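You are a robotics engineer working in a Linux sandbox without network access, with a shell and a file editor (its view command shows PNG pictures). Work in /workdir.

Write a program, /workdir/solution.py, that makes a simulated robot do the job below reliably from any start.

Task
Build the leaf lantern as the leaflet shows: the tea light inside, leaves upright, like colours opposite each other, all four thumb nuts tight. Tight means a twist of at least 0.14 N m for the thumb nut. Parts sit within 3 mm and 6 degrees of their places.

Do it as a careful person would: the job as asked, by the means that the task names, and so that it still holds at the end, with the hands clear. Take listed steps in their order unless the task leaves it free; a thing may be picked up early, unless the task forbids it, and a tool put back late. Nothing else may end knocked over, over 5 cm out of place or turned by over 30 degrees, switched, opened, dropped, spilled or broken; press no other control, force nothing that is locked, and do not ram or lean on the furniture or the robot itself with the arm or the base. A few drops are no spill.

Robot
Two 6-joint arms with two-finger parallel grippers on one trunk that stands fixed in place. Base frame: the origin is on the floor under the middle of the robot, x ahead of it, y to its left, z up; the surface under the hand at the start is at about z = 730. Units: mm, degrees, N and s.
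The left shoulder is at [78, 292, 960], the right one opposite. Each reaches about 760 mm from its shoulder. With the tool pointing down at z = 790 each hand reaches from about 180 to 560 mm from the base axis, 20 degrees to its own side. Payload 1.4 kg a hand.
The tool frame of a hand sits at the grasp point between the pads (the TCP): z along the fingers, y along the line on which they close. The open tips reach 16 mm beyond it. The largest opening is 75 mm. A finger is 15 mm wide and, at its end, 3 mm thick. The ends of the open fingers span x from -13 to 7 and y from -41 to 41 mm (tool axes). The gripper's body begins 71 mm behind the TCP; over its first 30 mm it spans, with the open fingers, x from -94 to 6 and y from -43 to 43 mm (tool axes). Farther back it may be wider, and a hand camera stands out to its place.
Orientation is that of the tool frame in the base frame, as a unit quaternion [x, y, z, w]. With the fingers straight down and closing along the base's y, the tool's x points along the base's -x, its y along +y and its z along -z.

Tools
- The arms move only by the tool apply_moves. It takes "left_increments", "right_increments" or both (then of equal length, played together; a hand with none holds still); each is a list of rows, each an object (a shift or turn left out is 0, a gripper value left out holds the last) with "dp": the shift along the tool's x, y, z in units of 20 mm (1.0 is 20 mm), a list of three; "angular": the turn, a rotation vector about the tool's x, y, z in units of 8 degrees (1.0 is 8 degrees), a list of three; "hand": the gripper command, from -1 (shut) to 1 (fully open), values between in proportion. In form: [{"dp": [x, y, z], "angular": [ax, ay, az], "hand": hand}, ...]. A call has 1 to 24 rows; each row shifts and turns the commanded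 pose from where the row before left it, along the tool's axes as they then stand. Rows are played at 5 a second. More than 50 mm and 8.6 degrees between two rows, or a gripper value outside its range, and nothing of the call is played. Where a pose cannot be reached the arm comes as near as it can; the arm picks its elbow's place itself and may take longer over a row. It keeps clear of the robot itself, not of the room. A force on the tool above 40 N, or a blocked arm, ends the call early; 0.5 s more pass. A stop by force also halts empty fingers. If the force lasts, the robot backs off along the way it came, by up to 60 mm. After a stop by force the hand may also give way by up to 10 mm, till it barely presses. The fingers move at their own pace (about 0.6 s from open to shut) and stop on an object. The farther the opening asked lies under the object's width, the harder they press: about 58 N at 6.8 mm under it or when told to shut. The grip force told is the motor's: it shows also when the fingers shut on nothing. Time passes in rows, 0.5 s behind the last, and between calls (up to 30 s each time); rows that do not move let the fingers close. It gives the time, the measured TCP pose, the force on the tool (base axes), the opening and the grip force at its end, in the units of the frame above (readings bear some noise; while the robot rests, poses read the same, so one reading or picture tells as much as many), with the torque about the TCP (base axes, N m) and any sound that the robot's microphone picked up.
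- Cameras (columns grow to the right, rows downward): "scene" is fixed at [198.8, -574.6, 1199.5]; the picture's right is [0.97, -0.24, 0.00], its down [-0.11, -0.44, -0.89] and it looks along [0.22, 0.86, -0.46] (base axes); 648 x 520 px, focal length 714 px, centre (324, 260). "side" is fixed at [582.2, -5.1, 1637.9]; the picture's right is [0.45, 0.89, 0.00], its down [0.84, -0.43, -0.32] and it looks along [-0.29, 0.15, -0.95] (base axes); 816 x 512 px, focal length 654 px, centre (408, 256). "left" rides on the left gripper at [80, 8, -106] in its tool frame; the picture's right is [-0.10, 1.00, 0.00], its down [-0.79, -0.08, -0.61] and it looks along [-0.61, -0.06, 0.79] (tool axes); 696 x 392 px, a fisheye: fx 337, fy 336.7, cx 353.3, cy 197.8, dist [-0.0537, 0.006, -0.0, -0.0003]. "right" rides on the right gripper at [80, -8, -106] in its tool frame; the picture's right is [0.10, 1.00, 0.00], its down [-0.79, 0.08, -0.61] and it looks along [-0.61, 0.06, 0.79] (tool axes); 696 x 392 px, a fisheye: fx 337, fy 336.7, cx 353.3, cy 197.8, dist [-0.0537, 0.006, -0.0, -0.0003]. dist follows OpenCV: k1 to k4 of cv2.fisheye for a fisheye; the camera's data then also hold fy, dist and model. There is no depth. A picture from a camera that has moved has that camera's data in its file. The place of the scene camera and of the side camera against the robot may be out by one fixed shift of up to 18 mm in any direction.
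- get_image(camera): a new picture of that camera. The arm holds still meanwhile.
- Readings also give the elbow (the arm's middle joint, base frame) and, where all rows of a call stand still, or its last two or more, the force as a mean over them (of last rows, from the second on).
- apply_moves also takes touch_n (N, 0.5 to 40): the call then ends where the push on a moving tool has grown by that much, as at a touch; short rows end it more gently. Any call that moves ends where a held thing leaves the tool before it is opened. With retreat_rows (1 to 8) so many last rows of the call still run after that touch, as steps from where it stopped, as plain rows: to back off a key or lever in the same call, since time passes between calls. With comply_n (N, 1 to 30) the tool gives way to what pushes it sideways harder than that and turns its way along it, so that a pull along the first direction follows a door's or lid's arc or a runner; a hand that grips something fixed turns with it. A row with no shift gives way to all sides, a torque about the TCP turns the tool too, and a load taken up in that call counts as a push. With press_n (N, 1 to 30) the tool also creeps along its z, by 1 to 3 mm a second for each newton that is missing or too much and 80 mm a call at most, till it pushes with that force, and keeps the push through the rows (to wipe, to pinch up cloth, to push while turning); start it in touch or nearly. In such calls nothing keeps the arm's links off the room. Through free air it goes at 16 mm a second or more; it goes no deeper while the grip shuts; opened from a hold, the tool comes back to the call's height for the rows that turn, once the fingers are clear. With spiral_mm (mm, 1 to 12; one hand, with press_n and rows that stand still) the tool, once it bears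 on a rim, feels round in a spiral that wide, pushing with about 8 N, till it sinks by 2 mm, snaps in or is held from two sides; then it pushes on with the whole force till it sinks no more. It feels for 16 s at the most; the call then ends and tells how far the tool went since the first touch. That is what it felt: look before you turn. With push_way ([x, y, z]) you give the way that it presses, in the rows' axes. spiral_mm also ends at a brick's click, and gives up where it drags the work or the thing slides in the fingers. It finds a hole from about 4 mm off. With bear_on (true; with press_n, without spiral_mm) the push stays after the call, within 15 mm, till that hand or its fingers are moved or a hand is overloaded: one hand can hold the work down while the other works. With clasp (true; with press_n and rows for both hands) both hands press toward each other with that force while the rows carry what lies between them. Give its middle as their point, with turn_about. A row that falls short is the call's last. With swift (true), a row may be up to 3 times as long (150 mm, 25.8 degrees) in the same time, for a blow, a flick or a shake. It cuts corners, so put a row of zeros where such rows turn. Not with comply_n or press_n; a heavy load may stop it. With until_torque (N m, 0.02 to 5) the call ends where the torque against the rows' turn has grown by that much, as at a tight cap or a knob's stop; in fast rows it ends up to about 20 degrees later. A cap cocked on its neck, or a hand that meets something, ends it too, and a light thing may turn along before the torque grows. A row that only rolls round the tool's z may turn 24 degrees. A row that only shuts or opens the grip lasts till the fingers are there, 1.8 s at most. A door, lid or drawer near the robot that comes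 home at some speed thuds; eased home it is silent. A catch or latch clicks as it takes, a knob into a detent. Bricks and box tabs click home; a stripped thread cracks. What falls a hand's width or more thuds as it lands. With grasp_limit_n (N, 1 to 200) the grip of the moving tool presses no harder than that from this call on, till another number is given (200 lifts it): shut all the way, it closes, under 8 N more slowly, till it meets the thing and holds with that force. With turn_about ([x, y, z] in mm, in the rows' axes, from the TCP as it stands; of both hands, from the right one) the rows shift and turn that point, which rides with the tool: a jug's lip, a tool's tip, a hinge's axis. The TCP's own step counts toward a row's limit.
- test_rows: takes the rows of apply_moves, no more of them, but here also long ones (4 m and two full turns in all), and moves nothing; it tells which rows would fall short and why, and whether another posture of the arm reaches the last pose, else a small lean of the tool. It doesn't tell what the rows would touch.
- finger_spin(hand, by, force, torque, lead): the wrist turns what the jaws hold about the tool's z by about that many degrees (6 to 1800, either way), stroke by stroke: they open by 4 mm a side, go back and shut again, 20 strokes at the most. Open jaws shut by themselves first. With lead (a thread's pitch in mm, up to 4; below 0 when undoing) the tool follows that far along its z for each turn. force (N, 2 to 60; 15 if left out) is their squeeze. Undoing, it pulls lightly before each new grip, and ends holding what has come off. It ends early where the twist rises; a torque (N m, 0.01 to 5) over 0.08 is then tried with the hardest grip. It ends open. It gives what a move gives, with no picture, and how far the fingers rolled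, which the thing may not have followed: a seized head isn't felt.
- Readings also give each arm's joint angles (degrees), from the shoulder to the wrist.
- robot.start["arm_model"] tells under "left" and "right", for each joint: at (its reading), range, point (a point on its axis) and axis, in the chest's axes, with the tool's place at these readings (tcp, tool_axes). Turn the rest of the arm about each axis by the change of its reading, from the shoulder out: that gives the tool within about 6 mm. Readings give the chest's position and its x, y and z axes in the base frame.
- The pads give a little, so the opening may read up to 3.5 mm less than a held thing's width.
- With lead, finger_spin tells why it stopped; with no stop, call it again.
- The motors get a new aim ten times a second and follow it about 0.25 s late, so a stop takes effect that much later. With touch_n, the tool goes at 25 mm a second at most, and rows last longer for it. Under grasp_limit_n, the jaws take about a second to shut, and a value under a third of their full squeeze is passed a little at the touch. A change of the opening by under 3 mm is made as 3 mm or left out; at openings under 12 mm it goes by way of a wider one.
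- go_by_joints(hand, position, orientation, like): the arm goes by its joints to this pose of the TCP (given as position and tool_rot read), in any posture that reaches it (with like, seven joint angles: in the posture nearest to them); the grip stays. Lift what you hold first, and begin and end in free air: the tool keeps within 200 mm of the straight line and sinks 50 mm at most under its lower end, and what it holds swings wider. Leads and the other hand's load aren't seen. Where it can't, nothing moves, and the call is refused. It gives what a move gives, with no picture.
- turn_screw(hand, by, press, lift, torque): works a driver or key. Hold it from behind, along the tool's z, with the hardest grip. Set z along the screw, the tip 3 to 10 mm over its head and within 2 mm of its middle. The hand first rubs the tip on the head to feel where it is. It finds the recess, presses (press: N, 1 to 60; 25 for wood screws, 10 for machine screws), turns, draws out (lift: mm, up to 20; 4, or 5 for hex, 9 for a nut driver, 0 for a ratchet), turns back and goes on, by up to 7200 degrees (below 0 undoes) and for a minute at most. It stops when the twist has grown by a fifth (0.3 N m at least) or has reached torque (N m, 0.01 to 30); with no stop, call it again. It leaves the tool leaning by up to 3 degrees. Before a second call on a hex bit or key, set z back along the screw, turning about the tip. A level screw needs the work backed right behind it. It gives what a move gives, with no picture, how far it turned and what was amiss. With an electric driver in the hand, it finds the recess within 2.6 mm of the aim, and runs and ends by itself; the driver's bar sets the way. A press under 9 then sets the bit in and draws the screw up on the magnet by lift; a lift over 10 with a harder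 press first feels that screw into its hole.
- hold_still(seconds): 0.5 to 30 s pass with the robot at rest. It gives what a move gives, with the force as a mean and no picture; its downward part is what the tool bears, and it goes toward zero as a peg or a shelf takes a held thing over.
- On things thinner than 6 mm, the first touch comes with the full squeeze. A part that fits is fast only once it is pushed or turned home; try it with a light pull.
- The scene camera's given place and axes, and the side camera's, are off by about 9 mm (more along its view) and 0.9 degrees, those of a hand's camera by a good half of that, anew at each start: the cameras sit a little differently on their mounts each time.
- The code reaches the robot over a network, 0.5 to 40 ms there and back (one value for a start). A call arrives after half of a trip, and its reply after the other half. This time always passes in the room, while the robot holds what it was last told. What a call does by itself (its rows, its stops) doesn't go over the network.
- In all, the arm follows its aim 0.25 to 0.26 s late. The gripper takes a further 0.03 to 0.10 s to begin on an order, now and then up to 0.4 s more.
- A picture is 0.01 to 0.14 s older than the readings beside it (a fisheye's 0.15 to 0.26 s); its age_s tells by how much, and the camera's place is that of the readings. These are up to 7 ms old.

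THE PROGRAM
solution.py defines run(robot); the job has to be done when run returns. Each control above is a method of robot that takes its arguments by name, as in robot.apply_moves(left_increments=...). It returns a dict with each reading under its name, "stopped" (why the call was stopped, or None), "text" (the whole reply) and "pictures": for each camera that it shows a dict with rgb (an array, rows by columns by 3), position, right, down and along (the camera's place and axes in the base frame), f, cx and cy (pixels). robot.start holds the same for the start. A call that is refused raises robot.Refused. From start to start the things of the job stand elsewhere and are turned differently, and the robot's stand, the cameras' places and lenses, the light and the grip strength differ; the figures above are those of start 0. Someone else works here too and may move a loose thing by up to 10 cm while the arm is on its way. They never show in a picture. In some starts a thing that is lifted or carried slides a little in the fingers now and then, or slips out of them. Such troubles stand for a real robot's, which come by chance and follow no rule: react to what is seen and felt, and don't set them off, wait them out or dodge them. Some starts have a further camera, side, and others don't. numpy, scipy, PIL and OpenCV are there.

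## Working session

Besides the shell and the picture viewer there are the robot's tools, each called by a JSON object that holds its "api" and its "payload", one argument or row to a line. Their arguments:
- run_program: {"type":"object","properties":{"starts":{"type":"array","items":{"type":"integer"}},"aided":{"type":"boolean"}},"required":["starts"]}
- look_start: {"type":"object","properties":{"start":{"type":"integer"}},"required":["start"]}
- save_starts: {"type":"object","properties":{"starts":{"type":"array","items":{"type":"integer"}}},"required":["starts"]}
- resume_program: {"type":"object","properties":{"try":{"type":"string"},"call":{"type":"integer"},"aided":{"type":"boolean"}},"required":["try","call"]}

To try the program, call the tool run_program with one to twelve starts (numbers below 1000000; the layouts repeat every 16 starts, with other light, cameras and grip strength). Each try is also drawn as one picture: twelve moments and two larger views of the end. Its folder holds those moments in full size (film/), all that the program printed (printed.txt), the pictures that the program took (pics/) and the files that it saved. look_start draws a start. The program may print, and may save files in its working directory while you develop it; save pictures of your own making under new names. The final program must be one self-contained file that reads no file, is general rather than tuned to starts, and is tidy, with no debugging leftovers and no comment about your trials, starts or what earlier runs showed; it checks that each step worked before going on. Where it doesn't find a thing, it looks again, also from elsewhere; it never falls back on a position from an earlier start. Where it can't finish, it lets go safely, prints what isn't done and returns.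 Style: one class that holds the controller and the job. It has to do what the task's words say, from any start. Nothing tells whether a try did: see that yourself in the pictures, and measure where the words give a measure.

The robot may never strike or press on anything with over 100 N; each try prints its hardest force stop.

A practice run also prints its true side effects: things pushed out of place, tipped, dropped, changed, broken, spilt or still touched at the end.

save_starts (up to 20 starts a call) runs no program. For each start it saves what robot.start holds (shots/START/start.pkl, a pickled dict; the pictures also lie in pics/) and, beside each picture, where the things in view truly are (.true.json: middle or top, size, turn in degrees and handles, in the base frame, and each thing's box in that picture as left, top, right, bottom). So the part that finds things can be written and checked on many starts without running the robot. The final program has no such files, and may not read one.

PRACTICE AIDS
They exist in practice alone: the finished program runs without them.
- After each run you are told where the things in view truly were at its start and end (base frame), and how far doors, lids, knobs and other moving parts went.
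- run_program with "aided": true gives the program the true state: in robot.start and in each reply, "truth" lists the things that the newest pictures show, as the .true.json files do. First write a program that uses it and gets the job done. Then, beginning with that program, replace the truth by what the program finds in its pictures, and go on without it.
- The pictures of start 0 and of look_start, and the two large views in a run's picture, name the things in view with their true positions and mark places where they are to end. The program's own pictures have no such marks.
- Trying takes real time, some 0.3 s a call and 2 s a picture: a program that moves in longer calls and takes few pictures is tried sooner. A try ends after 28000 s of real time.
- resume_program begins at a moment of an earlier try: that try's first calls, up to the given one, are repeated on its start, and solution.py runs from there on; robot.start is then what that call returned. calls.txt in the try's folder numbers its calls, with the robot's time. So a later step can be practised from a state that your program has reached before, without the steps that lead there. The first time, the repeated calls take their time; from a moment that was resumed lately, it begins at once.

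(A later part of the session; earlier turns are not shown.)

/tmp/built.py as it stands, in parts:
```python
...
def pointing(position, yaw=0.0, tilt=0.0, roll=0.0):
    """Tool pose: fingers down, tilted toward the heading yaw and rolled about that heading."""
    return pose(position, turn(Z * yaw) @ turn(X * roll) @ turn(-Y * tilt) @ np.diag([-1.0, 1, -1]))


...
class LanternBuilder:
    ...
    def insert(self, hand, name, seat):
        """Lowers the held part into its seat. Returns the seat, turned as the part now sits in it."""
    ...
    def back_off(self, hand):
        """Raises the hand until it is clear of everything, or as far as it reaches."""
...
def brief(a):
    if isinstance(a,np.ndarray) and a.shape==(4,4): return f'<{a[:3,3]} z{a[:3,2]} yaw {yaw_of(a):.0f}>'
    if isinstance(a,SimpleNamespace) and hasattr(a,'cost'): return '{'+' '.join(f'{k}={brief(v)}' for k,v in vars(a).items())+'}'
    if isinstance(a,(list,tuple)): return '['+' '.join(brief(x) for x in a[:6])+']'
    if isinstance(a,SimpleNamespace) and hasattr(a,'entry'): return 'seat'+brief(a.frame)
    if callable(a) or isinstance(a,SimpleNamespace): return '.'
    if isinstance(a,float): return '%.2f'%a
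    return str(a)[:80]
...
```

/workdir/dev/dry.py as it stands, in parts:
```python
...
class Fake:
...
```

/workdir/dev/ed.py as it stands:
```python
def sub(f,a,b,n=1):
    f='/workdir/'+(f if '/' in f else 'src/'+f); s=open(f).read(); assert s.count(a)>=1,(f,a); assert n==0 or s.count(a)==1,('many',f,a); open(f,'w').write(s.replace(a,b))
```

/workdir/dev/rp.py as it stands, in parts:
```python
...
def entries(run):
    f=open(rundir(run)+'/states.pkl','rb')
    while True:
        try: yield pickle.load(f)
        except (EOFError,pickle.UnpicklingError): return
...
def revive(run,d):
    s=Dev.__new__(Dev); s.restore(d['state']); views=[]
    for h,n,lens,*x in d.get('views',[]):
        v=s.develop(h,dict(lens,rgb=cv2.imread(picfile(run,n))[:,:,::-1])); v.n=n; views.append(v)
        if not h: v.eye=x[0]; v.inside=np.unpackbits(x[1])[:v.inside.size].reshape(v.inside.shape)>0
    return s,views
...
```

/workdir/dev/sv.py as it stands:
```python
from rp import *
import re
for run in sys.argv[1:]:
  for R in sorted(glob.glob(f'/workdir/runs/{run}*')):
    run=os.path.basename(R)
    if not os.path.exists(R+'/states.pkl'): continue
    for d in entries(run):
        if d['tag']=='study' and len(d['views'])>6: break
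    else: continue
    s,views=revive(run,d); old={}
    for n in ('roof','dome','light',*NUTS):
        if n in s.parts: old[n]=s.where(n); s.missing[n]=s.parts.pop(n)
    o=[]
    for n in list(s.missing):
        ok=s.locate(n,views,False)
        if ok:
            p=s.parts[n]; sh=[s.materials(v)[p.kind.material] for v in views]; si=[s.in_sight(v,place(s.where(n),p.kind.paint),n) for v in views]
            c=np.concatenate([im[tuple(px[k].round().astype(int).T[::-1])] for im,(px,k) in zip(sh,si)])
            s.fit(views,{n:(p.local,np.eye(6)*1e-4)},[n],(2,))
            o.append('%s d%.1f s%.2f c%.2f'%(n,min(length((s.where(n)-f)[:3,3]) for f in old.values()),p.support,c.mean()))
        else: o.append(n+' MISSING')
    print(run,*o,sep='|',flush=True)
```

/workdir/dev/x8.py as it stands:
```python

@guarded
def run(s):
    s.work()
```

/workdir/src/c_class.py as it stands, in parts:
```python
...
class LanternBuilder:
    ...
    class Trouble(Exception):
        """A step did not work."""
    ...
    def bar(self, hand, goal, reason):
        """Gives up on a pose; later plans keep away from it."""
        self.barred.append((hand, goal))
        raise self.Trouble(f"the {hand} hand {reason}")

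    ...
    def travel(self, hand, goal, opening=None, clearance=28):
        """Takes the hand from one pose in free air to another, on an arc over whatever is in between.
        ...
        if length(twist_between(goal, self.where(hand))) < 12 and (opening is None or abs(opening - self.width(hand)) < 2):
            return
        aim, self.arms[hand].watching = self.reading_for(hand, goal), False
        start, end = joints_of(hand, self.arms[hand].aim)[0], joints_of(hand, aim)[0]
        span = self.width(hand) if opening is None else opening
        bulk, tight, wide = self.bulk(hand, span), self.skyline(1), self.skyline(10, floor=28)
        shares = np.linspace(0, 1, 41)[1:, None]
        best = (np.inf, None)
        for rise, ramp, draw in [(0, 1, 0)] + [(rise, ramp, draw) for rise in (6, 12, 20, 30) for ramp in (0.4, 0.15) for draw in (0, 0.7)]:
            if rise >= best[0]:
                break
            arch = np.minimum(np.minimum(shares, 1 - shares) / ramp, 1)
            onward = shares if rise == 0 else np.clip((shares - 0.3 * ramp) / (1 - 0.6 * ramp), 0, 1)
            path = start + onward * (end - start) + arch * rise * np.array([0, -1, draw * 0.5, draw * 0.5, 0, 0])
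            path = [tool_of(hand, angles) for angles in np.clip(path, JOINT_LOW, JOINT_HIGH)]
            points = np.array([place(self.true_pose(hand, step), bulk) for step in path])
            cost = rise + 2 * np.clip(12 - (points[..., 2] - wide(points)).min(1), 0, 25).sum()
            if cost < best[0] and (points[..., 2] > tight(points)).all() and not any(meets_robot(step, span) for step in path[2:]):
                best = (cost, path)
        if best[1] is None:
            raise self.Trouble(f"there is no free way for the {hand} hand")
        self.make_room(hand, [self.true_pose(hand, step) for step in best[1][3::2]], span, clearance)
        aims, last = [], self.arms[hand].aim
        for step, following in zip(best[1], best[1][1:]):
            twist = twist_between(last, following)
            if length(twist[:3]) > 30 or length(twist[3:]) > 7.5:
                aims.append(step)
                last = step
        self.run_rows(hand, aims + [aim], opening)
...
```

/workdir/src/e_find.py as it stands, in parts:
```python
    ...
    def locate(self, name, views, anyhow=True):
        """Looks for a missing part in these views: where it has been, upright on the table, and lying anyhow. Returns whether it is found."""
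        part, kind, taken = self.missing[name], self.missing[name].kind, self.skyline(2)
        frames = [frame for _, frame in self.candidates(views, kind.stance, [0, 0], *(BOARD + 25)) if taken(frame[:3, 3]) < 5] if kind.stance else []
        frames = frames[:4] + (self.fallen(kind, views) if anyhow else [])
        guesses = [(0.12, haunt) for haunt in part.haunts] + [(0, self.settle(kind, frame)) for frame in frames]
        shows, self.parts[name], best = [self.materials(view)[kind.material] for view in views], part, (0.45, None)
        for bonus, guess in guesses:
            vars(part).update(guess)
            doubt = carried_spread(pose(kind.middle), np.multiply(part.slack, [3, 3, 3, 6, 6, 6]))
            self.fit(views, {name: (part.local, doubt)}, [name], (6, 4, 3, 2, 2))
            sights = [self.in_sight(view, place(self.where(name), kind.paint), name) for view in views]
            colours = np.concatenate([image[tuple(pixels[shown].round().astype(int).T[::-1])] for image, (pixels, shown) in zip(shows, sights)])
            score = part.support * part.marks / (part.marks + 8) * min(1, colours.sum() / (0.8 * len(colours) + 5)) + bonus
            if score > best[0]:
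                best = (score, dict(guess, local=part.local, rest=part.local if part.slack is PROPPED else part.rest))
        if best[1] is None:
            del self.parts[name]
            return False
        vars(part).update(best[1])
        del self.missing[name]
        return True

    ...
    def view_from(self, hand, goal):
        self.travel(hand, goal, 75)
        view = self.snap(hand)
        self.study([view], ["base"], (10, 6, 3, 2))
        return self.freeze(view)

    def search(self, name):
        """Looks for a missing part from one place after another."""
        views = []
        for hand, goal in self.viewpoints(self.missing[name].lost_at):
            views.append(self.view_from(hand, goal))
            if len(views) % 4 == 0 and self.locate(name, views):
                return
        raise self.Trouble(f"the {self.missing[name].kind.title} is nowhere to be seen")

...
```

```bash
cd /workdir; python - <<'E'
import sys; sys.path.insert(0,'dev')
from ed import sub
sub('c_class.py','[(rise, ramp, draw) for rise in (6, 12, 20, 30) for ramp in (0.4, 0.15) for draw in (0, 0.7)]','list(product((6, 12, 20, 30), (0.4, 0.15), (0, 0.7, -0.7)))')
sub('c_class.py','raise self.Trouble(f"there is no free way for the {hand} hand")','self.bar(hand, goal, "finds no free way")')
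sub('e_find.py','''            views.append(self.view_from(hand, goal))
            if len(views) % 4 == 0 and self.locate(name, views):
                return
''','''            with suppress(self.Trouble):
                views.append(self.view_from(hand, goal))
                if len(views) % 4 == 0 and self.locate(name, views):
                    return
''')
E
cd dev; cat > t2.py <<'E'
from dry import *
for run,n,goal in (('026_start206',265,pointing([-103.12,305.53,165],140-180)),('026_start214',226,pointing([-121.12,259.85,165],0))):
    for d in entries(run):
        if d['tag']=='study' and d['n']==n: break
    s,v=revive(run,d); s.__class__=Dry; s.robot=Fake(None)
    s.parts.pop('post2',None)
    if n==226: s.back_off('left')
    print(brief(goal))
    try: s.travel('left',goal,75); print('ok')
    except s.Trouble as e: print(e)
E
python t2.py; sleep 45; cat /tmp/sv.txt | cut -c1-200
```

```text
<[-103.12  305.53  165.  ] z[ 0.  0. -1.] yaw 140>
ok
<[-121.12  259.85  165.  ] z[ 0.  0. -1.] yaw 180>
ok
026_start200|roof d0.0 s0.90 c0.83|dome d0.0 s0.83 c0.92|light d0.0 s0.93 c0.92|nut0 d0.0 s0.96 c1.00|nut1 d0.0 s0.96 c1.00|nut2 d0.0 s0.94 c1.00|nut3 d0.0 s0.94 c1.00
026_start201|light d132.8 s0.89 c0.85|roof d0.1 s0.88 c0.59|dome d0.2 s0.82 c0.93|nut0 d0.0 s0.96 c1.00|nut1 d0.1 s0.91 c1.00|nut2 d0.1 s0.91 c1.00|nut3 d0.1 s0.85 c0.91
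026_start202|roof d0.0 s0.87 c0.83|dome d0.0 s0.81 c0.93|light d0.0 s0.80 c0.92|nut0 d0.0 s0.94 c1.00|nut1 d0.0 s0.92 c0.90|nut2 d0.0 s0.93 c1.00|nut3 d0.0 s0.89 c1.00
026_start203|roof d0.0 s0.90 c0.81|dome d0.0 s0.89 c0.87|light d0.0 s0.87 c0.94|nut0 d0.0 s0.95 c0.94|nut1 d0.0 s0.94 c1.00|nut2 d0.0 s0.94 c1.00|nut3 d0.0 s0.93 c0.99
026_start204|roof d0.0 s0.88 c0.91|dome d0.0 s0.85 c0.96|light d0.0 s0.86 c0.91|nut0 d0.0 s0.97 c1.00|nut1 d0.0 s0.94 c1.00|nut2 d0.0 s0.93 c1.00|nut3 d0.0 s0.91 c0.99
026_start205|roof d0.0 s0.90 c0.88|dome d0.0 s0.89 c0.94|light d0.0 s0.87 c0.94|nut0 d0.0 s0.95 c1.00|nut1 d0.0 s0.95 c1.00|nut2 d0.0 s0.91 c0.93|nut3 d0.0 s0.90 c0.94
```

```bash
cd /workdir; python - <<'E'
import sys; sys.path.insert(0,'dev')
from ed import sub
sub('e_find.py','(0.8 * len(colours) + 5)','(0.7 * len(colours) + 5)')
E
pkill -f sv.py; sh dev/mk.sh dev/x8.py
```

```text
(no output)
```

{"api": "run_program", "payload": {
  "starts": [12,14,38,34,39,40,41,42,43,45,47,32]
}}

```text
start 12: the program ran to its end; ended at 1380 s after 919 calls; force stops 0; side effects: none; picture: runs/027_start12/film.png
truly, at the start (base frame, mm): battery tea light middle [315.0, -1.0, 752.0], turned -65.0 degrees; grooved post middle [450.0, 287.0, 789.0], turned -90.0 degrees; lantern pane middle [493.0, -263.0, 788.0], turned -90.0 degrees; grooved post middle [450.0, 232.0, 789.0], turned -90.0 degrees; lantern pane middle [583.0, -263.0, 788.0], turned -90.0 degrees; grooved post middle [450.0, 177.0, 789.0], turned -90.0 degrees; lantern pane middle [628.0, -263.0, 788.0], turned -90.0 degrees; grooved post middle [450.0, 122.0, 789.0], turned -90.0 degrees; lantern pane middle [538.0, -263.0, 788.0], turned -90.0 degrees; lantern roof middle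 [633.0, 274.0, 749.0], turned 91.0 degrees; lantern dome middle [370.0, -250.0, 757.0], turned 64.0 degrees; thumb nut middle [397.0, -30.0, 746.0], turned -91.0 degrees; thumb nut middle [437.0, 9.0, 746.0], turned -136.0 degrees; thumb nut middle [455.0, 52.0, 747.0], turned -15.0 degrees; thumb nut middle [470.0, -133.0, 746.0], turned 7.0 degrees; leaf pane middle [496.0, 458.0, 739.0], turned 0.0 degrees
truly, at the end (base frame, mm): battery tea light middle [401.0, -43.0, 767.0], turned -74.0 degrees; grooved post middle [453.0, -90.0, 801.0], turned -175.0 degrees; lantern pane middle [449.0, -39.0, 800.0], turned -86.0 degrees; grooved post middle [445.0, 10.0, 801.0], turned -84.0 degrees; lantern pane middle [403.0, -94.0, 800.0], turned -176.0 degrees; grooved post middle [354.0, -97.0, 800.0], turned -176.0 degrees; lantern pane middle [663.0, -274.0, 750.0], turned -91.0 degrees; grooved post middle [346.0, 2.0, 800.0], turned -177.0 degrees; lantern pane middle [396.0, 6.0, 800.0], turned -175.0 degrees; lantern roof middle [632.0, 269.0, 749.0], turned 91.0 degrees; lantern dome middle [361.0, -251.0, 757.0], turned 63.0 degrees; thumb nut middle [358.0, 99.0, 746.0], turned -92.0 degrees; thumb nut middle [360.0, 147.0, 746.0], turned -168.0 degrees; thumb nut middle [504.0, 144.0, 746.0], turned 110.0 degrees; thumb nut middle [357.0, -158.0, 746.0], turned 38.0 degrees; leaf pane middle [496.0, 458.0, 739.0], turned 0.0 degrees
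survey 32; light 60; clear 142; bring 189; light 189; post3 233; post2 289; post1 337; post0 385; pane0 427; pane1 489; pane2 528; [!538 the pane slipped out of the fingers] [!593 the pane is nowhere to be seen] [!647 the pane is nowhere to be seen] [!701 the pane is nowhere to be seen] [!755 the pane is nowhere to be seen] [!809 the pane is nowhere to be seen] [!863 the pane is nowhere to be seen] [!917 the pane is nowhere to be seen] The lantern is not finished: the panes and all after that are not done, because the pane is nowhere to be seen.
stand 919; 2013 s real, 491 cpu

start 14: the program ran to its end; ended at 1636 s after 1359 calls; force stops 0; side effects: none; picture: runs/027_start14/film.png
truly, at the start (base frame, mm): battery tea light middle [232.0, 106.0, 755.0], turned 138.0 degrees; grooved post middle [300.0, 337.0, 789.0], turned -90.0 degrees; lantern pane middle [344.0, -213.0, 788.0], turned -90.0 degrees; grooved post middle [300.0, 282.0, 789.0], turned -90.0 degrees; lantern pane middle [434.0, -213.0, 788.0], turned -90.0 degrees; grooved post middle [300.0, 227.0, 789.0], turned -90.0 degrees; lantern pane middle [479.0, -213.0, 788.0], turned -90.0 degrees; grooved post middle [300.0, 172.0, 789.0], turned -90.0 degrees; lantern pane middle [389.0, -213.0, 788.0], turned -90.0 degrees; lantern roof middle [422.0, 292.0, 749.0], turned -51.0 degrees; lantern dome middle [222.0, -264.0, 757.0], turned -161.0 degrees; thumb nut middle [298.0, 113.0, 746.0], turned -153.0 degrees; thumb nut middle [301.0, 30.0, 746.0], turned 122.0 degrees; thumb nut middle [245.0, -8.0, 746.0], turned -90.0 degrees; thumb nut middle [295.0, -86.0, 746.0], turned -167.0 degrees; lantern work board middle [350.0, 22.0, 745.0], turned -90.0 degrees
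truly, at the end (base frame, mm): battery tea light middle [407.0, 21.0, 768.0], turned -165.0 degrees; grooved post middle [356.0, -29.0, 801.0], turned 180.0 degrees; lantern pane middle [454.0, 21.0, 800.0], turned -90.0 degrees; grooved post middle [455.0, 71.0, 801.0], turned -90.0 degrees; lantern pane middle [406.0, -28.0, 800.0], turned 180.0 degrees; grooved post middle [356.0, 71.0, 801.0], turned -89.0 degrees; lantern pane middle [356.0, 21.0, 800.0], turned -90.0 degrees; grooved post middle [455.0, -29.0, 801.0], turned -179.0 degrees; lantern pane middle [405.0, 71.0, 800.0], turned -180.0 degrees; lantern roof middle [406.0, 21.0, 862.0], turned -90.0 degrees; lantern dome middle [405.0, 21.0, 882.0], turned 154.0 degrees; thumb nut middle [355.0, 71.0, 863.0], turned 148.0 degrees; thumb nut middle [355.0, -29.0, 863.0], turned 120.0 degrees; thumb nut middle [455.0, 71.0, 863.0], turned -28.0 degrees; thumb nut middle [455.0, -29.0, 863.0], turned -25.0 degrees; leaf pane middle [346.0, 508.0, 739.0], turned 0.0 degrees
survey 32; light 71; clear 94; bring 130; light 130; post0 181; post2 223; post3 272; post1 323; pane0 369; pane1 418; pane2 458; pane3 498; roof 531; [!536 the thumb nut is not where it was] faste 652; faste 758; faste 885; faste 1014; faste 1093; faste 1142; faste 1232; faste 1303; bring 1322; dome 1357; The lantern is built.
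stand 1359; 3197 s real, 149 cpu

start 38: the program ran to its end; ended at 1701 s after 1422 calls; force stops 0; side effects: none; picture: runs/027_start38/film.png
truly, at the start (base frame, mm): battery tea light middle [191.0, 38.0, 755.0], turned -123.0 degrees; grooved post middle [300.0, 287.0, 789.0], turned -90.0 degrees; lantern pane middle [343.0, -263.0, 788.0], turned -90.0 degrees; grooved post middle [300.0, 232.0, 789.0], turned -90.0 degrees; lantern pane middle [433.0, -263.0, 788.0], turned -90.0 degrees; grooved post middle [300.0, 177.0, 789.0], turned -90.0 degrees; lantern pane middle [478.0, -263.0, 788.0], turned -90.0 degrees; grooved post middle [300.0, 122.0, 789.0], turned -90.0 degrees; lantern pane middle [388.0, -263.0, 788.0], turned -90.0 degrees; lantern roof middle [417.0, 218.0, 749.0], turned 92.0 degrees; lantern dome middle [249.0, -386.0, 757.0], turned -15.0 degrees; thumb nut middle [299.0, 58.0, 746.0], turned -121.0 degrees; thumb nut middle [284.0, -33.0, 746.0], turned 175.0 degrees; thumb nut middle [302.0, -87.0, 746.0], turned 162.0 degrees; thumb nut middle [245.0, -35.0, 746.0], turned -118.0 degrees; lantern base middle [405.0, -28.0, 803.0], turned -90.0 degrees
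truly, at the end (base frame, mm): battery tea light middle [407.0, -26.0, 768.0], turned -47.0 degrees; grooved post middle [357.0, 23.0, 801.0], turned -89.0 degrees; lantern pane middle [457.0, -27.0, 800.0], turned -91.0 degrees; grooved post middle [356.0, -76.0, 801.0], turned -90.0 degrees; lantern pane middle [407.0, -77.0, 800.0], turned 180.0 degrees; grooved post middle [457.0, 23.0, 801.0], turned 1.0 degrees; lantern pane middle [357.0, -27.0, 800.0], turned -90.0 degrees; grooved post middle [456.0, -77.0, 801.0], turned -179.0 degrees; lantern pane middle [406.0, 24.0, 800.0], turned 179.0 degrees; lantern roof middle [407.0, -27.0, 862.0], turned 90.0 degrees; lantern dome middle [407.0, -28.0, 882.0], turned 90.0 degrees; thumb nut middle [457.0, 23.0, 863.0], turned 31.0 degrees; thumb nut middle [357.0, 24.0, 863.0], turned 84.0 degrees; thumb nut middle [356.0, -76.0, 863.0], turned -62.0 degrees; thumb nut middle [456.0, -77.0, 863.0], turned 17.0 degrees; leaf pane middle [346.0, 458.0, 739.0], turned 0.0 degrees
survey 32; clear 53; bring 53; [!69 the left hand did not get there: stopped in row 3 (left hand): the arm] [!83 the tea light is not where it was] [!94 the tea light is not where it was] [!105 the tea light is not where it was] light 143; post0 187; post1 234; post2 278; post3 320; pane0 363; pane1 407; pane2 458; pane3 513; roof 547; faste 675; faste 800; faste 911; faste 1034; faste 1137; faste 1190; faste 1277; faste 1348; bring 1373; dome 1420; The lantern is built.
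stand 1422; 3323 s real, 161 cpu

start 34: the program ran to its end; ended at 1721 s after 1330 calls; force stops 0; side effects: none; picture: runs/027_start34/film.png
truly, at the start (base frame, mm): battery tea light middle [407.0, -220.0, 755.0], turned -16.0 degrees; grooved post middle [400.0, 287.0, 789.0], turned -90.0 degrees; lantern pane middle [447.0, -263.0, 788.0], turned -90.0 degrees; grooved post middle [400.0, 232.0, 789.0], turned -90.0 degrees; lantern pane middle [533.0, -263.0, 788.0], turned -90.0 degrees; grooved post middle [400.0, 177.0, 789.0], turned -90.0 degrees; lantern pane middle [578.0, -263.0, 788.0], turned -90.0 degrees; grooved post middle [400.0, 122.0, 789.0], turned -90.0 degrees; lantern pane middle [489.0, -263.0, 788.0], turned -90.0 degrees; lantern roof middle [565.0, 254.0, 749.0], turned -175.0 degrees; lantern dome middle [495.0, -162.0, 757.0], turned -141.0 degrees; thumb nut middle [487.0, 69.0, 747.0], turned -90.0 degrees; thumb nut middle [345.0, -3.0, 746.0], turned -90.0 degrees; thumb nut middle [405.0, -106.0, 747.0], turned 169.0 degrees; thumb nut middle [347.0, -45.0, 746.0], turned -137.0 degrees; leaf pane middle [446.0, 458.0, 739.0], turned 0.0 degrees
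truly, at the end (base frame, mm): battery tea light middle [416.0, -60.0, 768.0], turned 34.0 degrees; grooved post middle [485.0, -47.0, 801.0], turned -124.0 degrees; lantern pane middle [456.0, -88.0, 800.0], turned -125.0 degrees; grooved post middle [346.0, -72.0, 801.0], turned 145.0 degrees; lantern pane middle [387.0, -101.0, 800.0], turned 145.0 degrees; grooved post middle [403.0, 10.0, 801.0], turned -124.0 degrees; lantern pane middle [375.0, -31.0, 800.0], turned -125.0 degrees; grooved post middle [428.0, -129.0, 801.0], turned 148.0 degrees; lantern pane middle [444.0, -19.0, 800.0], turned 145.0 degrees; lantern roof middle [416.0, -60.0, 862.0], turned 145.0 degrees; lantern dome middle [495.0, -162.0, 757.0], turned -141.0 degrees; thumb nut middle [403.0, 10.0, 863.0], turned -172.0 degrees; thumb nut middle [485.0, -47.0, 863.0], turned -1.0 degrees; thumb nut middle [428.0, -129.0, 863.0], turned -76.0 degrees; thumb nut middle [346.0, -72.0, 864.0], turned 110.0 degrees; leaf pane middle [446.0, 458.0, 739.0], turned 0.0 degrees
survey 32; light 71; clear 131; bring 160; light 160; post0 206; post3 249; post2 306; post1 348; pane0 391; pane1 433; pane2 472; pane3 513; roof 561; faste 672; faste 778; [!869 the thumb nut is not on its rod] faste 913; faste 1017; faste 1089; faste 1142; faste 1270; [!1279 the right hand is far from its work] [!1286 the right hand is far from its work] [!1293 the right hand is far from its work] [!1300 the right hand is far from its work] [!1307 the right hand is far from its work] [!1314 the right hand is far from its work] [!1321 the right hand is far from its work] [!1328 the right hand is far from its work] The lantern is not finished: the thumb nuts and all after that are not done, because the right hand is far from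 its work.
stand 1330; 3035 s real, 148 cpu

start 39: the program ran to its end; ended at 1643 s after 1353 calls; force stops 0; side effects: none; picture: runs/027_start39/film.png
truly, at the start (base frame, mm): battery tea light middle [294.0, -141.0, 755.0], turned 67.0 degrees; grooved post middle [300.0, 437.0, 789.0], turned -90.0 degrees; lantern pane middle [343.0, -113.0, 788.0], turned -90.0 degrees; grooved post middle [300.0, 382.0, 789.0], turned -90.0 degrees; lantern pane middle [433.0, -113.0, 788.0], turned -90.0 degrees; grooved post middle [300.0, 327.0, 789.0], turned -90.0 degrees; lantern pane middle [478.0, -113.0, 788.0], turned -90.0 degrees; grooved post middle [300.0, 272.0, 789.0], turned -90.0 degrees; lantern pane middle [388.0, -113.0, 788.0], turned -90.0 degrees; lantern roof middle [412.0, 385.0, 749.0], turned 170.0 degrees; lantern dome middle [476.0, -3.0, 757.0], turned 89.0 degrees; thumb nut middle [246.0, 154.0, 746.0], turned 163.0 degrees; thumb nut middle [286.0, 173.0, 746.0], turned -87.0 degrees; thumb nut middle [353.0, 229.0, 746.0], turned 45.0 degrees; thumb nut middle [293.0, 35.0, 746.0], turned -131.0 degrees; lantern work board middle [350.0, 122.0, 745.0], turned -90.0 degrees
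truly, at the end (base frame, mm): battery tea light middle [406.0, 123.0, 768.0], turned 59.0 degrees; grooved post middle [455.0, 73.0, 801.0], turned -179.0 degrees; lantern pane middle [455.0, 123.0, 800.0], turned -89.0 degrees; grooved post middle [355.0, 172.0, 801.0], turned -90.0 degrees; lantern pane middle [406.0, 72.0, 800.0], turned -180.0 degrees; grooved post middle [355.0, 72.0, 801.0], turned -180.0 degrees; lantern pane middle [356.0, 123.0, 800.0], turned -90.0 degrees; grooved post middle [455.0, 173.0, 801.0], turned -89.0 degrees; lantern pane middle [405.0, 172.0, 800.0], turned -180.0 degrees; lantern roof middle [405.0, 122.0, 862.0], turned 90.0 degrees; lantern dome middle [405.0, 122.0, 882.0], turned 179.0 degrees; thumb nut middle [355.0, 72.0, 863.0], turned 14.0 degrees; thumb nut middle [355.0, 172.0, 863.0], turned -144.0 degrees; thumb nut middle [455.0, 173.0, 863.0], turned 132.0 degrees; thumb nut middle [455.0, 73.0, 863.0], turned -21.0 degrees; leaf pane middle [346.0, 608.0, 739.0], turned 0.0 degrees
survey 32; clear 75; bring 111; light 167; post3 216; post0 259; post1 304; post2 352; pane0 405; pane1 451; pane2 493; pane3 536; roof 568; faste 686; faste 790; [!888 the thumb nut is not on its rod] faste 920; faste 1027; faste 1103; faste 1148; faste 1233; faste 1298; bring 1321; dome 1351; The lantern is built.
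stand 1353; 3211 s real, 144 cpu

start 40: the program ran to its end; ended at 1560 s after 1324 calls; force stops 0; side effects: none; picture: runs/027_start40/film.png
truly, at the start (base frame, mm): battery tea light middle [438.0, -95.0, 755.0], turned -173.0 degrees; grooved post middle [400.0, 337.0, 789.0], turned -90.0 degrees; lantern pane middle [444.0, -213.0, 788.0], turned -90.0 degrees; grooved post middle [400.0, 282.0, 789.0], turned -90.0 degrees; lantern pane middle [534.0, -213.0, 788.0], turned -90.0 degrees; grooved post middle [400.0, 227.0, 789.0], turned -90.0 degrees; lantern pane middle [579.0, -213.0, 788.0], turned -90.0 degrees; grooved post middle [400.0, 172.0, 789.0], turned -90.0 degrees; lantern pane middle [489.0, -213.0, 788.0], turned -90.0 degrees; lantern roof middle [555.0, 251.0, 749.0], turned -112.0 degrees; lantern dome middle [399.0, -246.0, 757.0], turned 93.0 degrees; thumb nut middle [411.0, 33.0, 747.0], turned 124.0 degrees; thumb nut middle [388.0, 115.0, 746.0], turned 154.0 degrees; thumb nut middle [375.0, -39.0, 746.0], turned 6.0 degrees; thumb nut middle [345.0, 111.0, 746.0], turned -52.0 degrees; leaf pane middle [446.0, 508.0, 739.0], turned 0.0 degrees
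truly, at the end (base frame, mm): battery tea light middle [505.0, 22.0, 768.0], turned -144.0 degrees; grooved post middle [555.0, 72.0, 801.0], turned -89.0 degrees; lantern pane middle [556.0, 22.0, 800.0], turned -90.0 degrees; grooved post middle [556.0, -28.0, 801.0], turned -179.0 degrees; lantern pane middle [506.0, -28.0, 800.0], turned -180.0 degrees; grooved post middle [456.0, -28.0, 801.0], turned -179.0 degrees; lantern pane middle [456.0, 21.0, 800.0], turned -90.0 degrees; grooved post middle [456.0, 71.0, 801.0], turned -179.0 degrees; lantern pane middle [505.0, 72.0, 800.0], turned -179.0 degrees; lantern roof middle [506.0, 22.0, 862.0], turned -180.0 degrees; lantern dome middle [507.0, 22.0, 882.0], turned 123.0 degrees; thumb nut middle [556.0, 73.0, 863.0], turned -77.0 degrees; thumb nut middle [456.0, 72.0, 863.0], turned 80.0 degrees; thumb nut middle [556.0, -27.0, 863.0], turned 166.0 degrees; thumb nut middle [456.0, -28.0, 863.0], turned 119.0 degrees; leaf pane middle [446.0, 508.0, 739.0], turned 0.0 degrees
survey 32; light 57; clear 101; bring 132; light 132; post2 176; post3 222; post1 274; post0 315; pane0 359; pane1 431; pane2 475; pane3 515; roof 549; faste 654; faste 757; faste 868; faste 978; faste 1056; faste 1103; faste 1189; faste 1262; bring 1292; dome 1321; The lantern is built.
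stand 1324; 3180 s real, 145 cpu

start 41: the program ran to its end; ended at 1558 s after 1334 calls; force stops 0; side effects: none; picture: runs/027_start41/film.png
truly, at the start (base frame, mm): battery tea light middle [456.0, -70.0, 755.0], turned 114.0 degrees; grooved post middle [350.0, 387.0, 789.0], turned -90.0 degrees; lantern pane middle [393.0, -163.0, 788.0], turned -90.0 degrees; grooved post middle [350.0, 332.0, 789.0], turned -90.0 degrees; lantern pane middle [483.0, -163.0, 788.0], turned -90.0 degrees; grooved post middle [350.0, 277.0, 789.0], turned -90.0 degrees; lantern pane middle [528.0, -163.0, 788.0], turned -90.0 degrees; grooved post middle [350.0, 222.0, 789.0], turned -90.0 degrees; lantern pane middle [438.0, -163.0, 788.0], turned -90.0 degrees; lantern roof middle [498.0, 319.0, 749.0], turned 77.0 degrees; lantern dome middle [293.0, -167.0, 757.0], turned -25.0 degrees; thumb nut middle [324.0, 186.0, 746.0], turned -169.0 degrees; thumb nut middle [336.0, -13.0, 746.0], turned 148.0 degrees; thumb nut middle [374.0, 178.0, 746.0], turned 153.0 degrees; thumb nut middle [343.0, 76.0, 746.0], turned 82.0 degrees; lantern work board middle [400.0, 72.0, 745.0], turned -90.0 degrees
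truly, at the end (base frame, mm): battery tea light middle [455.0, 73.0, 768.0], turned 177.0 degrees; grooved post middle [404.0, 123.0, 801.0], turned -180.0 degrees; lantern pane middle [505.0, 73.0, 800.0], turned -90.0 degrees; grooved post middle [405.0, 23.0, 801.0], turned -180.0 degrees; lantern pane middle [456.0, 23.0, 800.0], turned -180.0 degrees; grooved post middle [504.0, 124.0, 801.0], turned -90.0 degrees; lantern pane middle [405.0, 72.0, 800.0], turned -90.0 degrees; grooved post middle [505.0, 24.0, 801.0], turned -179.0 degrees; lantern pane middle [455.0, 123.0, 800.0], turned -179.0 degrees; lantern roof middle [455.0, 73.0, 862.0], turned 0.0 degrees; lantern dome middle [293.0, -167.0, 757.0], turned -25.0 degrees; thumb nut middle [504.0, 124.0, 863.0], turned -138.0 degrees; thumb nut middle [505.0, 24.0, 863.0], turned -110.0 degrees; thumb nut middle [404.0, 123.0, 863.0], turned 98.0 degrees; thumb nut middle [405.0, 23.0, 863.0], turned -140.0 degrees; leaf pane middle [396.0, 558.0, 739.0], turned 0.0 degrees
survey 32; light 68; clear 91; bring 119; light 119; post0 170; post1 215; post2 260; post3 309; pane0 357; pane1 409; pane2 450; pane3 504; roof 541; faste 654; faste 763; faste 901; faste 1011; faste 1091; faste 1142; faste 1237; faste 1309; [!1327 the left hand is held up by something] [!1330 the left hand is held up by something] [!1330 no hand can move the lantern] [!1330 no hand can move the lantern] [!1330 no hand can move the lantern] [!1330 no hand can move the lantern] [!1330 no hand can move the lantern] [!1330 no hand can move the lantern] The lantern is not finished: the dome and all after that are not done, because no hand can move the lantern.
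stand 1334; 3300 s real, 130 cpu

start 42: the program ran to its end; ended at 1799 s after 1574 calls; force stops 0; side effects: none; picture: runs/027_start42/film.png
truly, at the start (base frame, mm): battery tea light middle [263.0, 159.0, 752.0], turned 131.0 degrees; grooved post middle [400.0, 437.0, 789.0], turned -90.0 degrees; lantern pane middle [443.0, -113.0, 788.0], turned -90.0 degrees; grooved post middle [400.0, 382.0, 789.0], turned -90.0 degrees; lantern pane middle [533.0, -113.0, 788.0], turned -90.0 degrees; grooved post middle [400.0, 327.0, 789.0], turned -90.0 degrees; lantern pane middle [578.0, -113.0, 788.0], turned -90.0 degrees; grooved post middle [400.0, 272.0, 789.0], turned -90.0 degrees; lantern pane middle [488.0, -113.0, 788.0], turned -90.0 degrees; lantern roof middle [553.0, 369.0, 749.0], turned -105.0 degrees; lantern dome middle [530.0, -219.0, 757.0], turned -69.0 degrees; thumb nut middle [411.0, 109.0, 747.0], turned -42.0 degrees; thumb nut middle [361.0, 175.0, 746.0], turned -80.0 degrees; thumb nut middle [345.0, 92.0, 746.0], turned -90.0 degrees; thumb nut middle [406.0, 38.0, 747.0], turned -46.0 degrees; lantern work board middle [450.0, 122.0, 745.0], turned -90.0 degrees
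truly, at the end (base frame, mm): battery tea light middle [506.0, 122.0, 768.0], turned 138.0 degrees; grooved post middle [455.0, 173.0, 801.0], turned -90.0 degrees; lantern pane middle [555.0, 122.0, 800.0], turned -91.0 degrees; grooved post middle [455.0, 72.0, 801.0], turned 179.0 degrees; lantern pane middle [505.0, 72.0, 800.0], turned 180.0 degrees; grooved post middle [555.0, 172.0, 801.0], turned -89.0 degrees; lantern pane middle [455.0, 122.0, 800.0], turned -90.0 degrees; grooved post middle [554.0, 72.0, 801.0], turned -90.0 degrees; lantern pane middle [505.0, 172.0, 800.0], turned 179.0 degrees; lantern roof middle [505.0, 122.0, 862.0], turned 180.0 degrees; lantern dome middle [506.0, 122.0, 882.0], turned -23.0 degrees; thumb nut middle [455.0, 173.0, 863.0], turned -26.0 degrees; thumb nut middle [555.0, 172.0, 863.0], turned 23.0 degrees; thumb nut middle [554.0, 72.0, 863.0], turned 124.0 degrees; thumb nut middle [454.0, 73.0, 863.0], turned 106.0 degrees; leaf pane middle [446.0, 608.0, 739.0], turned 0.0 degrees
survey 32; clear 97; bring 132; light 183; post0 234; post1 282; post2 341; post3 385; pane0 442; pane1 492; pane2 542; pane3 593; roof 631; faste 746; faste 870; faste 999; [!1001 the thumb nut is not where it was] faste 1140; faste 1211; faste 1270; faste 1383; [!1451 the left hand did not get there: stopped in row 4 (left hand): the hel] faste 1477; bring 1527; dome 1571; The lantern is built.
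stand 1574; 3513 s real, 176 cpu

start 43: the program ran to its end; ended at 1706 s after 1450 calls; force stops 0; side effects: none; picture: runs/027_start43/film.png
truly, at the start (base frame, mm): battery tea light middle [338.0, -103.0, 755.0], turned -75.0 degrees; grooved post middle [450.0, 237.0, 789.0], turned -90.0 degrees; lantern pane middle [493.0, -313.0, 788.0], turned -90.0 degrees; grooved post middle [450.0, 182.0, 789.0], turned -90.0 degrees; lantern pane middle [583.0, -313.0, 788.0], turned -90.0 degrees; grooved post middle [450.0, 127.0, 789.0], turned -90.0 degrees; lantern pane middle [628.0, -313.0, 788.0], turned -90.0 degrees; grooved post middle [450.0, 72.0, 789.0], turned -90.0 degrees; lantern pane middle [538.0, -313.0, 788.0], turned -90.0 degrees; lantern roof middle [589.0, 133.0, 749.0], turned 79.0 degrees; lantern dome middle [368.0, -420.0, 757.0], turned 42.0 degrees; thumb nut middle [535.0, 22.0, 747.0], turned 38.0 degrees; thumb nut middle [446.0, -28.0, 746.0], turned 57.0 degrees; thumb nut middle [491.0, -189.0, 746.0], turned 121.0 degrees; thumb nut middle [437.0, -128.0, 746.0], turned -28.0 degrees; leaf pane middle [496.0, 408.0, 739.0], turned 0.0 degrees
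truly, at the end (base frame, mm): battery tea light middle [556.0, -78.0, 768.0], turned -89.0 degrees; grooved post middle [605.0, -29.0, 801.0], turned -90.0 degrees; lantern pane middle [555.0, -29.0, 800.0], turned -180.0 degrees; grooved post middle [505.0, -128.0, 801.0], turned -179.0 degrees; lantern pane middle [504.0, -79.0, 800.0], turned 90.0 degrees; grooved post middle [505.0, -29.0, 801.0], turned -90.0 degrees; lantern pane middle [555.0, -128.0, 800.0], turned 0.0 degrees; grooved post middle [604.0, -128.0, 801.0], turned -90.0 degrees; lantern pane middle [604.0, -79.0, 800.0], turned -90.0 degrees; lantern roof middle [555.0, -79.0, 862.0], turned 90.0 degrees; lantern dome middle [555.0, -78.0, 882.0], turned 73.0 degrees; thumb nut middle [504.0, -29.0, 863.0], turned -27.0 degrees; thumb nut middle [504.0, -129.0, 863.0], turned -123.0 degrees; thumb nut middle [604.0, -129.0, 863.0], turned -13.0 degrees; thumb nut middle [604.0, -29.0, 863.0], turned 96.0 degrees; leaf pane middle [496.0, 408.0, 739.0], turned 0.0 degrees
survey 32; light 68; clear 133; bring 178; light 178; post0 224; post3 271; post2 315; post1 359; pane1 414; pane0 470; [!482 the right hand did not get there: out of reach] pane3 516; pane2 567; roof 612; faste 726; faste 839; faste 969; faste 1085; faste 1163; faste 1216; faste 1307; faste 1381; [!1408 the right hand did not get there: out of reach] bring 1409; dome 1448; The lantern is built.
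stand 1450; 3278 s real, 143 cpu

start 45: the program ran to its end; ended at 1618 s after 1415 calls; force stops 0; side effects: none; picture: runs/027_start45/film.png
truly, at the start (base frame, mm): battery tea light middle [287.0, -47.0, 755.0], turned 139.0 degrees; grooved post middle [350.0, 287.0, 789.0], turned -90.0 degrees; lantern pane middle [394.0, -263.0, 788.0], turned -90.0 degrees; grooved post middle [350.0, 232.0, 789.0], turned -90.0 degrees; lantern pane middle [484.0, -263.0, 788.0], turned -90.0 degrees; grooved post middle [350.0, 177.0, 789.0], turned -90.0 degrees; lantern pane middle [529.0, -263.0, 788.0], turned -90.0 degrees; grooved post middle [350.0, 122.0, 789.0], turned -90.0 degrees; lantern pane middle [439.0, -263.0, 788.0], turned -90.0 degrees; lantern roof middle [513.0, 149.0, 749.0], turned 3.0 degrees; lantern dome middle [343.0, -361.0, 757.0], turned 95.0 degrees; thumb nut middle [295.0, 52.0, 746.0], turned -90.0 degrees; thumb nut middle [343.0, -91.0, 746.0], turned 26.0 degrees; thumb nut middle [347.0, -137.0, 746.0], turned 20.0 degrees; thumb nut middle [340.0, -15.0, 746.0], turned 96.0 degrees; lantern work board middle [400.0, -28.0, 745.0], turned -90.0 degrees
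truly, at the end (base frame, mm): battery tea light middle [456.0, -30.0, 768.0], turned 111.0 degrees; grooved post middle [506.0, 21.0, 801.0], turned -90.0 degrees; lantern pane middle [406.0, -29.0, 800.0], turned -91.0 degrees; grooved post middle [405.0, -78.0, 801.0], turned -89.0 degrees; lantern pane middle [456.0, -79.0, 800.0], turned 179.0 degrees; grooved post middle [406.0, 21.0, 801.0], turned -91.0 degrees; lantern pane middle [506.0, -30.0, 800.0], turned -91.0 degrees; grooved post middle [506.0, -79.0, 801.0], turned -180.0 degrees; lantern pane middle [457.0, 21.0, 800.0], turned 180.0 degrees; lantern roof middle [456.0, -29.0, 862.0], turned 0.0 degrees; lantern dome middle [456.0, -29.0, 882.0], turned 140.0 degrees; thumb nut middle [406.0, 22.0, 863.0], turned -146.0 degrees; thumb nut middle [405.0, -78.0, 863.0], turned -156.0 degrees; thumb nut middle [505.0, -79.0, 863.0], turned -108.0 degrees; thumb nut middle [506.0, 21.0, 863.0], turned -116.0 degrees; leaf pane middle [396.0, 458.0, 739.0], turned 0.0 degrees
survey 32; light 63; clear 63; bring 63; light 63; post0 108; post3 157; post2 205; post1 250; pane3 294; pane1 339; pane2 383; pane0 433; roof 474; faste 610; faste 722; faste 925; [!928 the thumb nut is not where it was] faste 1050; faste 1139; faste 1194; faste 1288; faste 1359; bring 1380; dome 1413; The lantern is built.
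stand 1415; 3273 s real, 131 cpu

start 47: the program ran to its end; ended at 1364 s after 861 calls; force stops 0; side effects: none; picture: runs/027_start47/film.png
truly, at the start (base frame, mm): battery tea light middle [335.0, -114.0, 755.0], turned 34.0 degrees; grooved post middle [450.0, 287.0, 789.0], turned -90.0 degrees; lantern pane middle [494.0, -263.0, 788.0], turned -90.0 degrees; grooved post middle [450.0, 232.0, 789.0], turned -90.0 degrees; lantern pane middle [584.0, -263.0, 788.0], turned -90.0 degrees; grooved post middle [450.0, 177.0, 789.0], turned -90.0 degrees; lantern pane middle [629.0, -263.0, 788.0], turned -90.0 degrees; grooved post middle [450.0, 122.0, 789.0], turned -90.0 degrees; lantern pane middle [539.0, -263.0, 788.0], turned -90.0 degrees; lantern roof middle [553.0, 216.0, 749.0], turned -4.0 degrees; lantern dome middle [340.0, -202.0, 757.0], turned 87.0 degrees; thumb nut middle [447.0, 53.0, 746.0], turned 48.0 degrees; thumb nut middle [504.0, 79.0, 746.0], turned -101.0 degrees; thumb nut middle [401.0, -27.0, 746.0], turned 118.0 degrees; thumb nut middle [456.0, -47.0, 747.0], turned -17.0 degrees; leaf pane middle [496.0, 458.0, 739.0], turned 0.0 degrees
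truly, at the end (base frame, mm): battery tea light middle [406.0, -16.0, 767.0], turned 38.0 degrees; grooved post middle [460.0, -61.0, 801.0], turned -177.0 degrees; lantern pane middle [402.0, 33.0, 800.0], turned -175.0 degrees; grooved post middle [451.0, 38.0, 801.0], turned -85.0 degrees; lantern pane middle [577.0, -265.0, 788.0], turned -91.0 degrees; grooved post middle [361.0, -70.0, 800.0], turned -175.0 degrees; lantern pane middle [631.0, -269.0, 762.0], turned -90.0 degrees; grooved post middle [351.0, 29.0, 800.0], turned -175.0 degrees; lantern pane middle [456.0, -12.0, 800.0], turned -85.0 degrees; lantern roof middle [552.0, 214.0, 749.0], turned -4.0 degrees; lantern dome middle [335.0, -202.0, 757.0], turned 87.0 degrees; thumb nut middle [360.0, 148.0, 746.0], turned 107.0 degrees; thumb nut middle [501.0, 77.0, 746.0], turned -102.0 degrees; thumb nut middle [343.0, -127.0, 746.0], turned 115.0 degrees; thumb nut middle [406.0, -158.0, 746.0], turned -48.0 degrees; leaf pane middle [496.0, 458.0, 739.0], turned 0.0 degrees
survey 32; light 66; clear 133; bring 182; light 182; post3 226; post2 270; post1 315; post0 358; pane1 405; pane0 470; [!480 the pane slipped out of the fingers] [!535 the pane is nowhere to be seen] [!589 the pane is nowhere to be seen] [!643 the pane is nowhere to be seen] [!697 the pane is nowhere to be seen] [!751 the pane is nowhere to be seen] [!805 the pane is nowhere to be seen] [!859 the pane is nowhere to be seen] The lantern is not finished: the panes and all after that are not done, because the pane is nowhere to be seen.
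stand 861; 1939 s real, 498 cpu

start 32: the program ran to its end; ended at 1618 s after 1315 calls; force stops 0; side effects: none; picture: runs/027_start32/film.png
truly, at the start (base frame, mm): battery tea light middle [293.0, -74.0, 755.0], turned 100.0 degrees; grooved post middle [300.0, 437.0, 789.0], turned -90.0 degrees; lantern pane middle [343.0, -113.0, 788.0], turned -90.0 degrees; grooved post middle [300.0, 382.0, 789.0], turned -90.0 degrees; lantern pane middle [433.0, -113.0, 788.0], turned -90.0 degrees; grooved post middle [300.0, 327.0, 789.0], turned -90.0 degrees; lantern pane middle [478.0, -113.0, 788.0], turned -90.0 degrees; grooved post middle [300.0, 272.0, 789.0], turned -90.0 degrees; lantern pane middle [388.0, -113.0, 788.0], turned -90.0 degrees; lantern roof middle [422.0, 301.0, 750.0], turned 138.0 degrees; lantern dome middle [190.0, 109.0, 757.0], turned 77.0 degrees; thumb nut middle [251.0, 66.0, 746.0], turned -65.0 degrees; thumb nut middle [290.0, 24.0, 746.0], turned 5.0 degrees; thumb nut middle [288.0, 148.0, 746.0], turned 158.0 degrees; thumb nut middle [293.0, 106.0, 746.0], turned -101.0 degrees; lantern base middle [405.0, 122.0, 803.0], turned -90.0 degrees
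truly, at the end (base frame, mm): battery tea light middle [406.0, 122.0, 768.0], turned 50.0 degrees; grooved post middle [456.0, 72.0, 801.0], turned -179.0 degrees; lantern pane middle [456.0, 122.0, 800.0], turned -90.0 degrees; grooved post middle [356.0, 171.0, 801.0], turned -90.0 degrees; lantern pane middle [407.0, 71.0, 800.0], turned -180.0 degrees; grooved post middle [356.0, 72.0, 801.0], turned 180.0 degrees; lantern pane middle [357.0, 122.0, 800.0], turned -90.0 degrees; grooved post middle [456.0, 172.0, 801.0], turned -89.0 degrees; lantern pane middle [406.0, 171.0, 800.0], turned -180.0 degrees; lantern roof middle [407.0, 121.0, 862.0], turned 90.0 degrees; lantern dome middle [407.0, 121.0, 882.0], turned 165.0 degrees; thumb nut middle [456.0, 172.0, 863.0], turned 62.0 degrees; thumb nut middle [456.0, 72.0, 863.0], turned 102.0 degrees; thumb nut middle [356.0, 172.0, 863.0], turned 89.0 degrees; thumb nut middle [356.0, 72.0, 863.0], turned 87.0 degrees; leaf pane middle [346.0, 608.0, 739.0], turned 0.0 degrees
survey 32; clear 51; bring 77; light 132; post3 187; post0 229; post1 268; post2 309; pane0 362; pane1 412; pane2 453; pane3 492; roof 529; faste 646; faste 743; faste 851; faste 962; [!997 the thumb nut is not on its rod] faste 1057; faste 1102; faste 1190; faste 1252; bring 1277; [!1279 the left hand did not get there: out of reach] [!1296 the left hand did not get there: out of reach] dome 1313; The lantern is built.
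stand 1315; 3179 s real, 148 cpu
```

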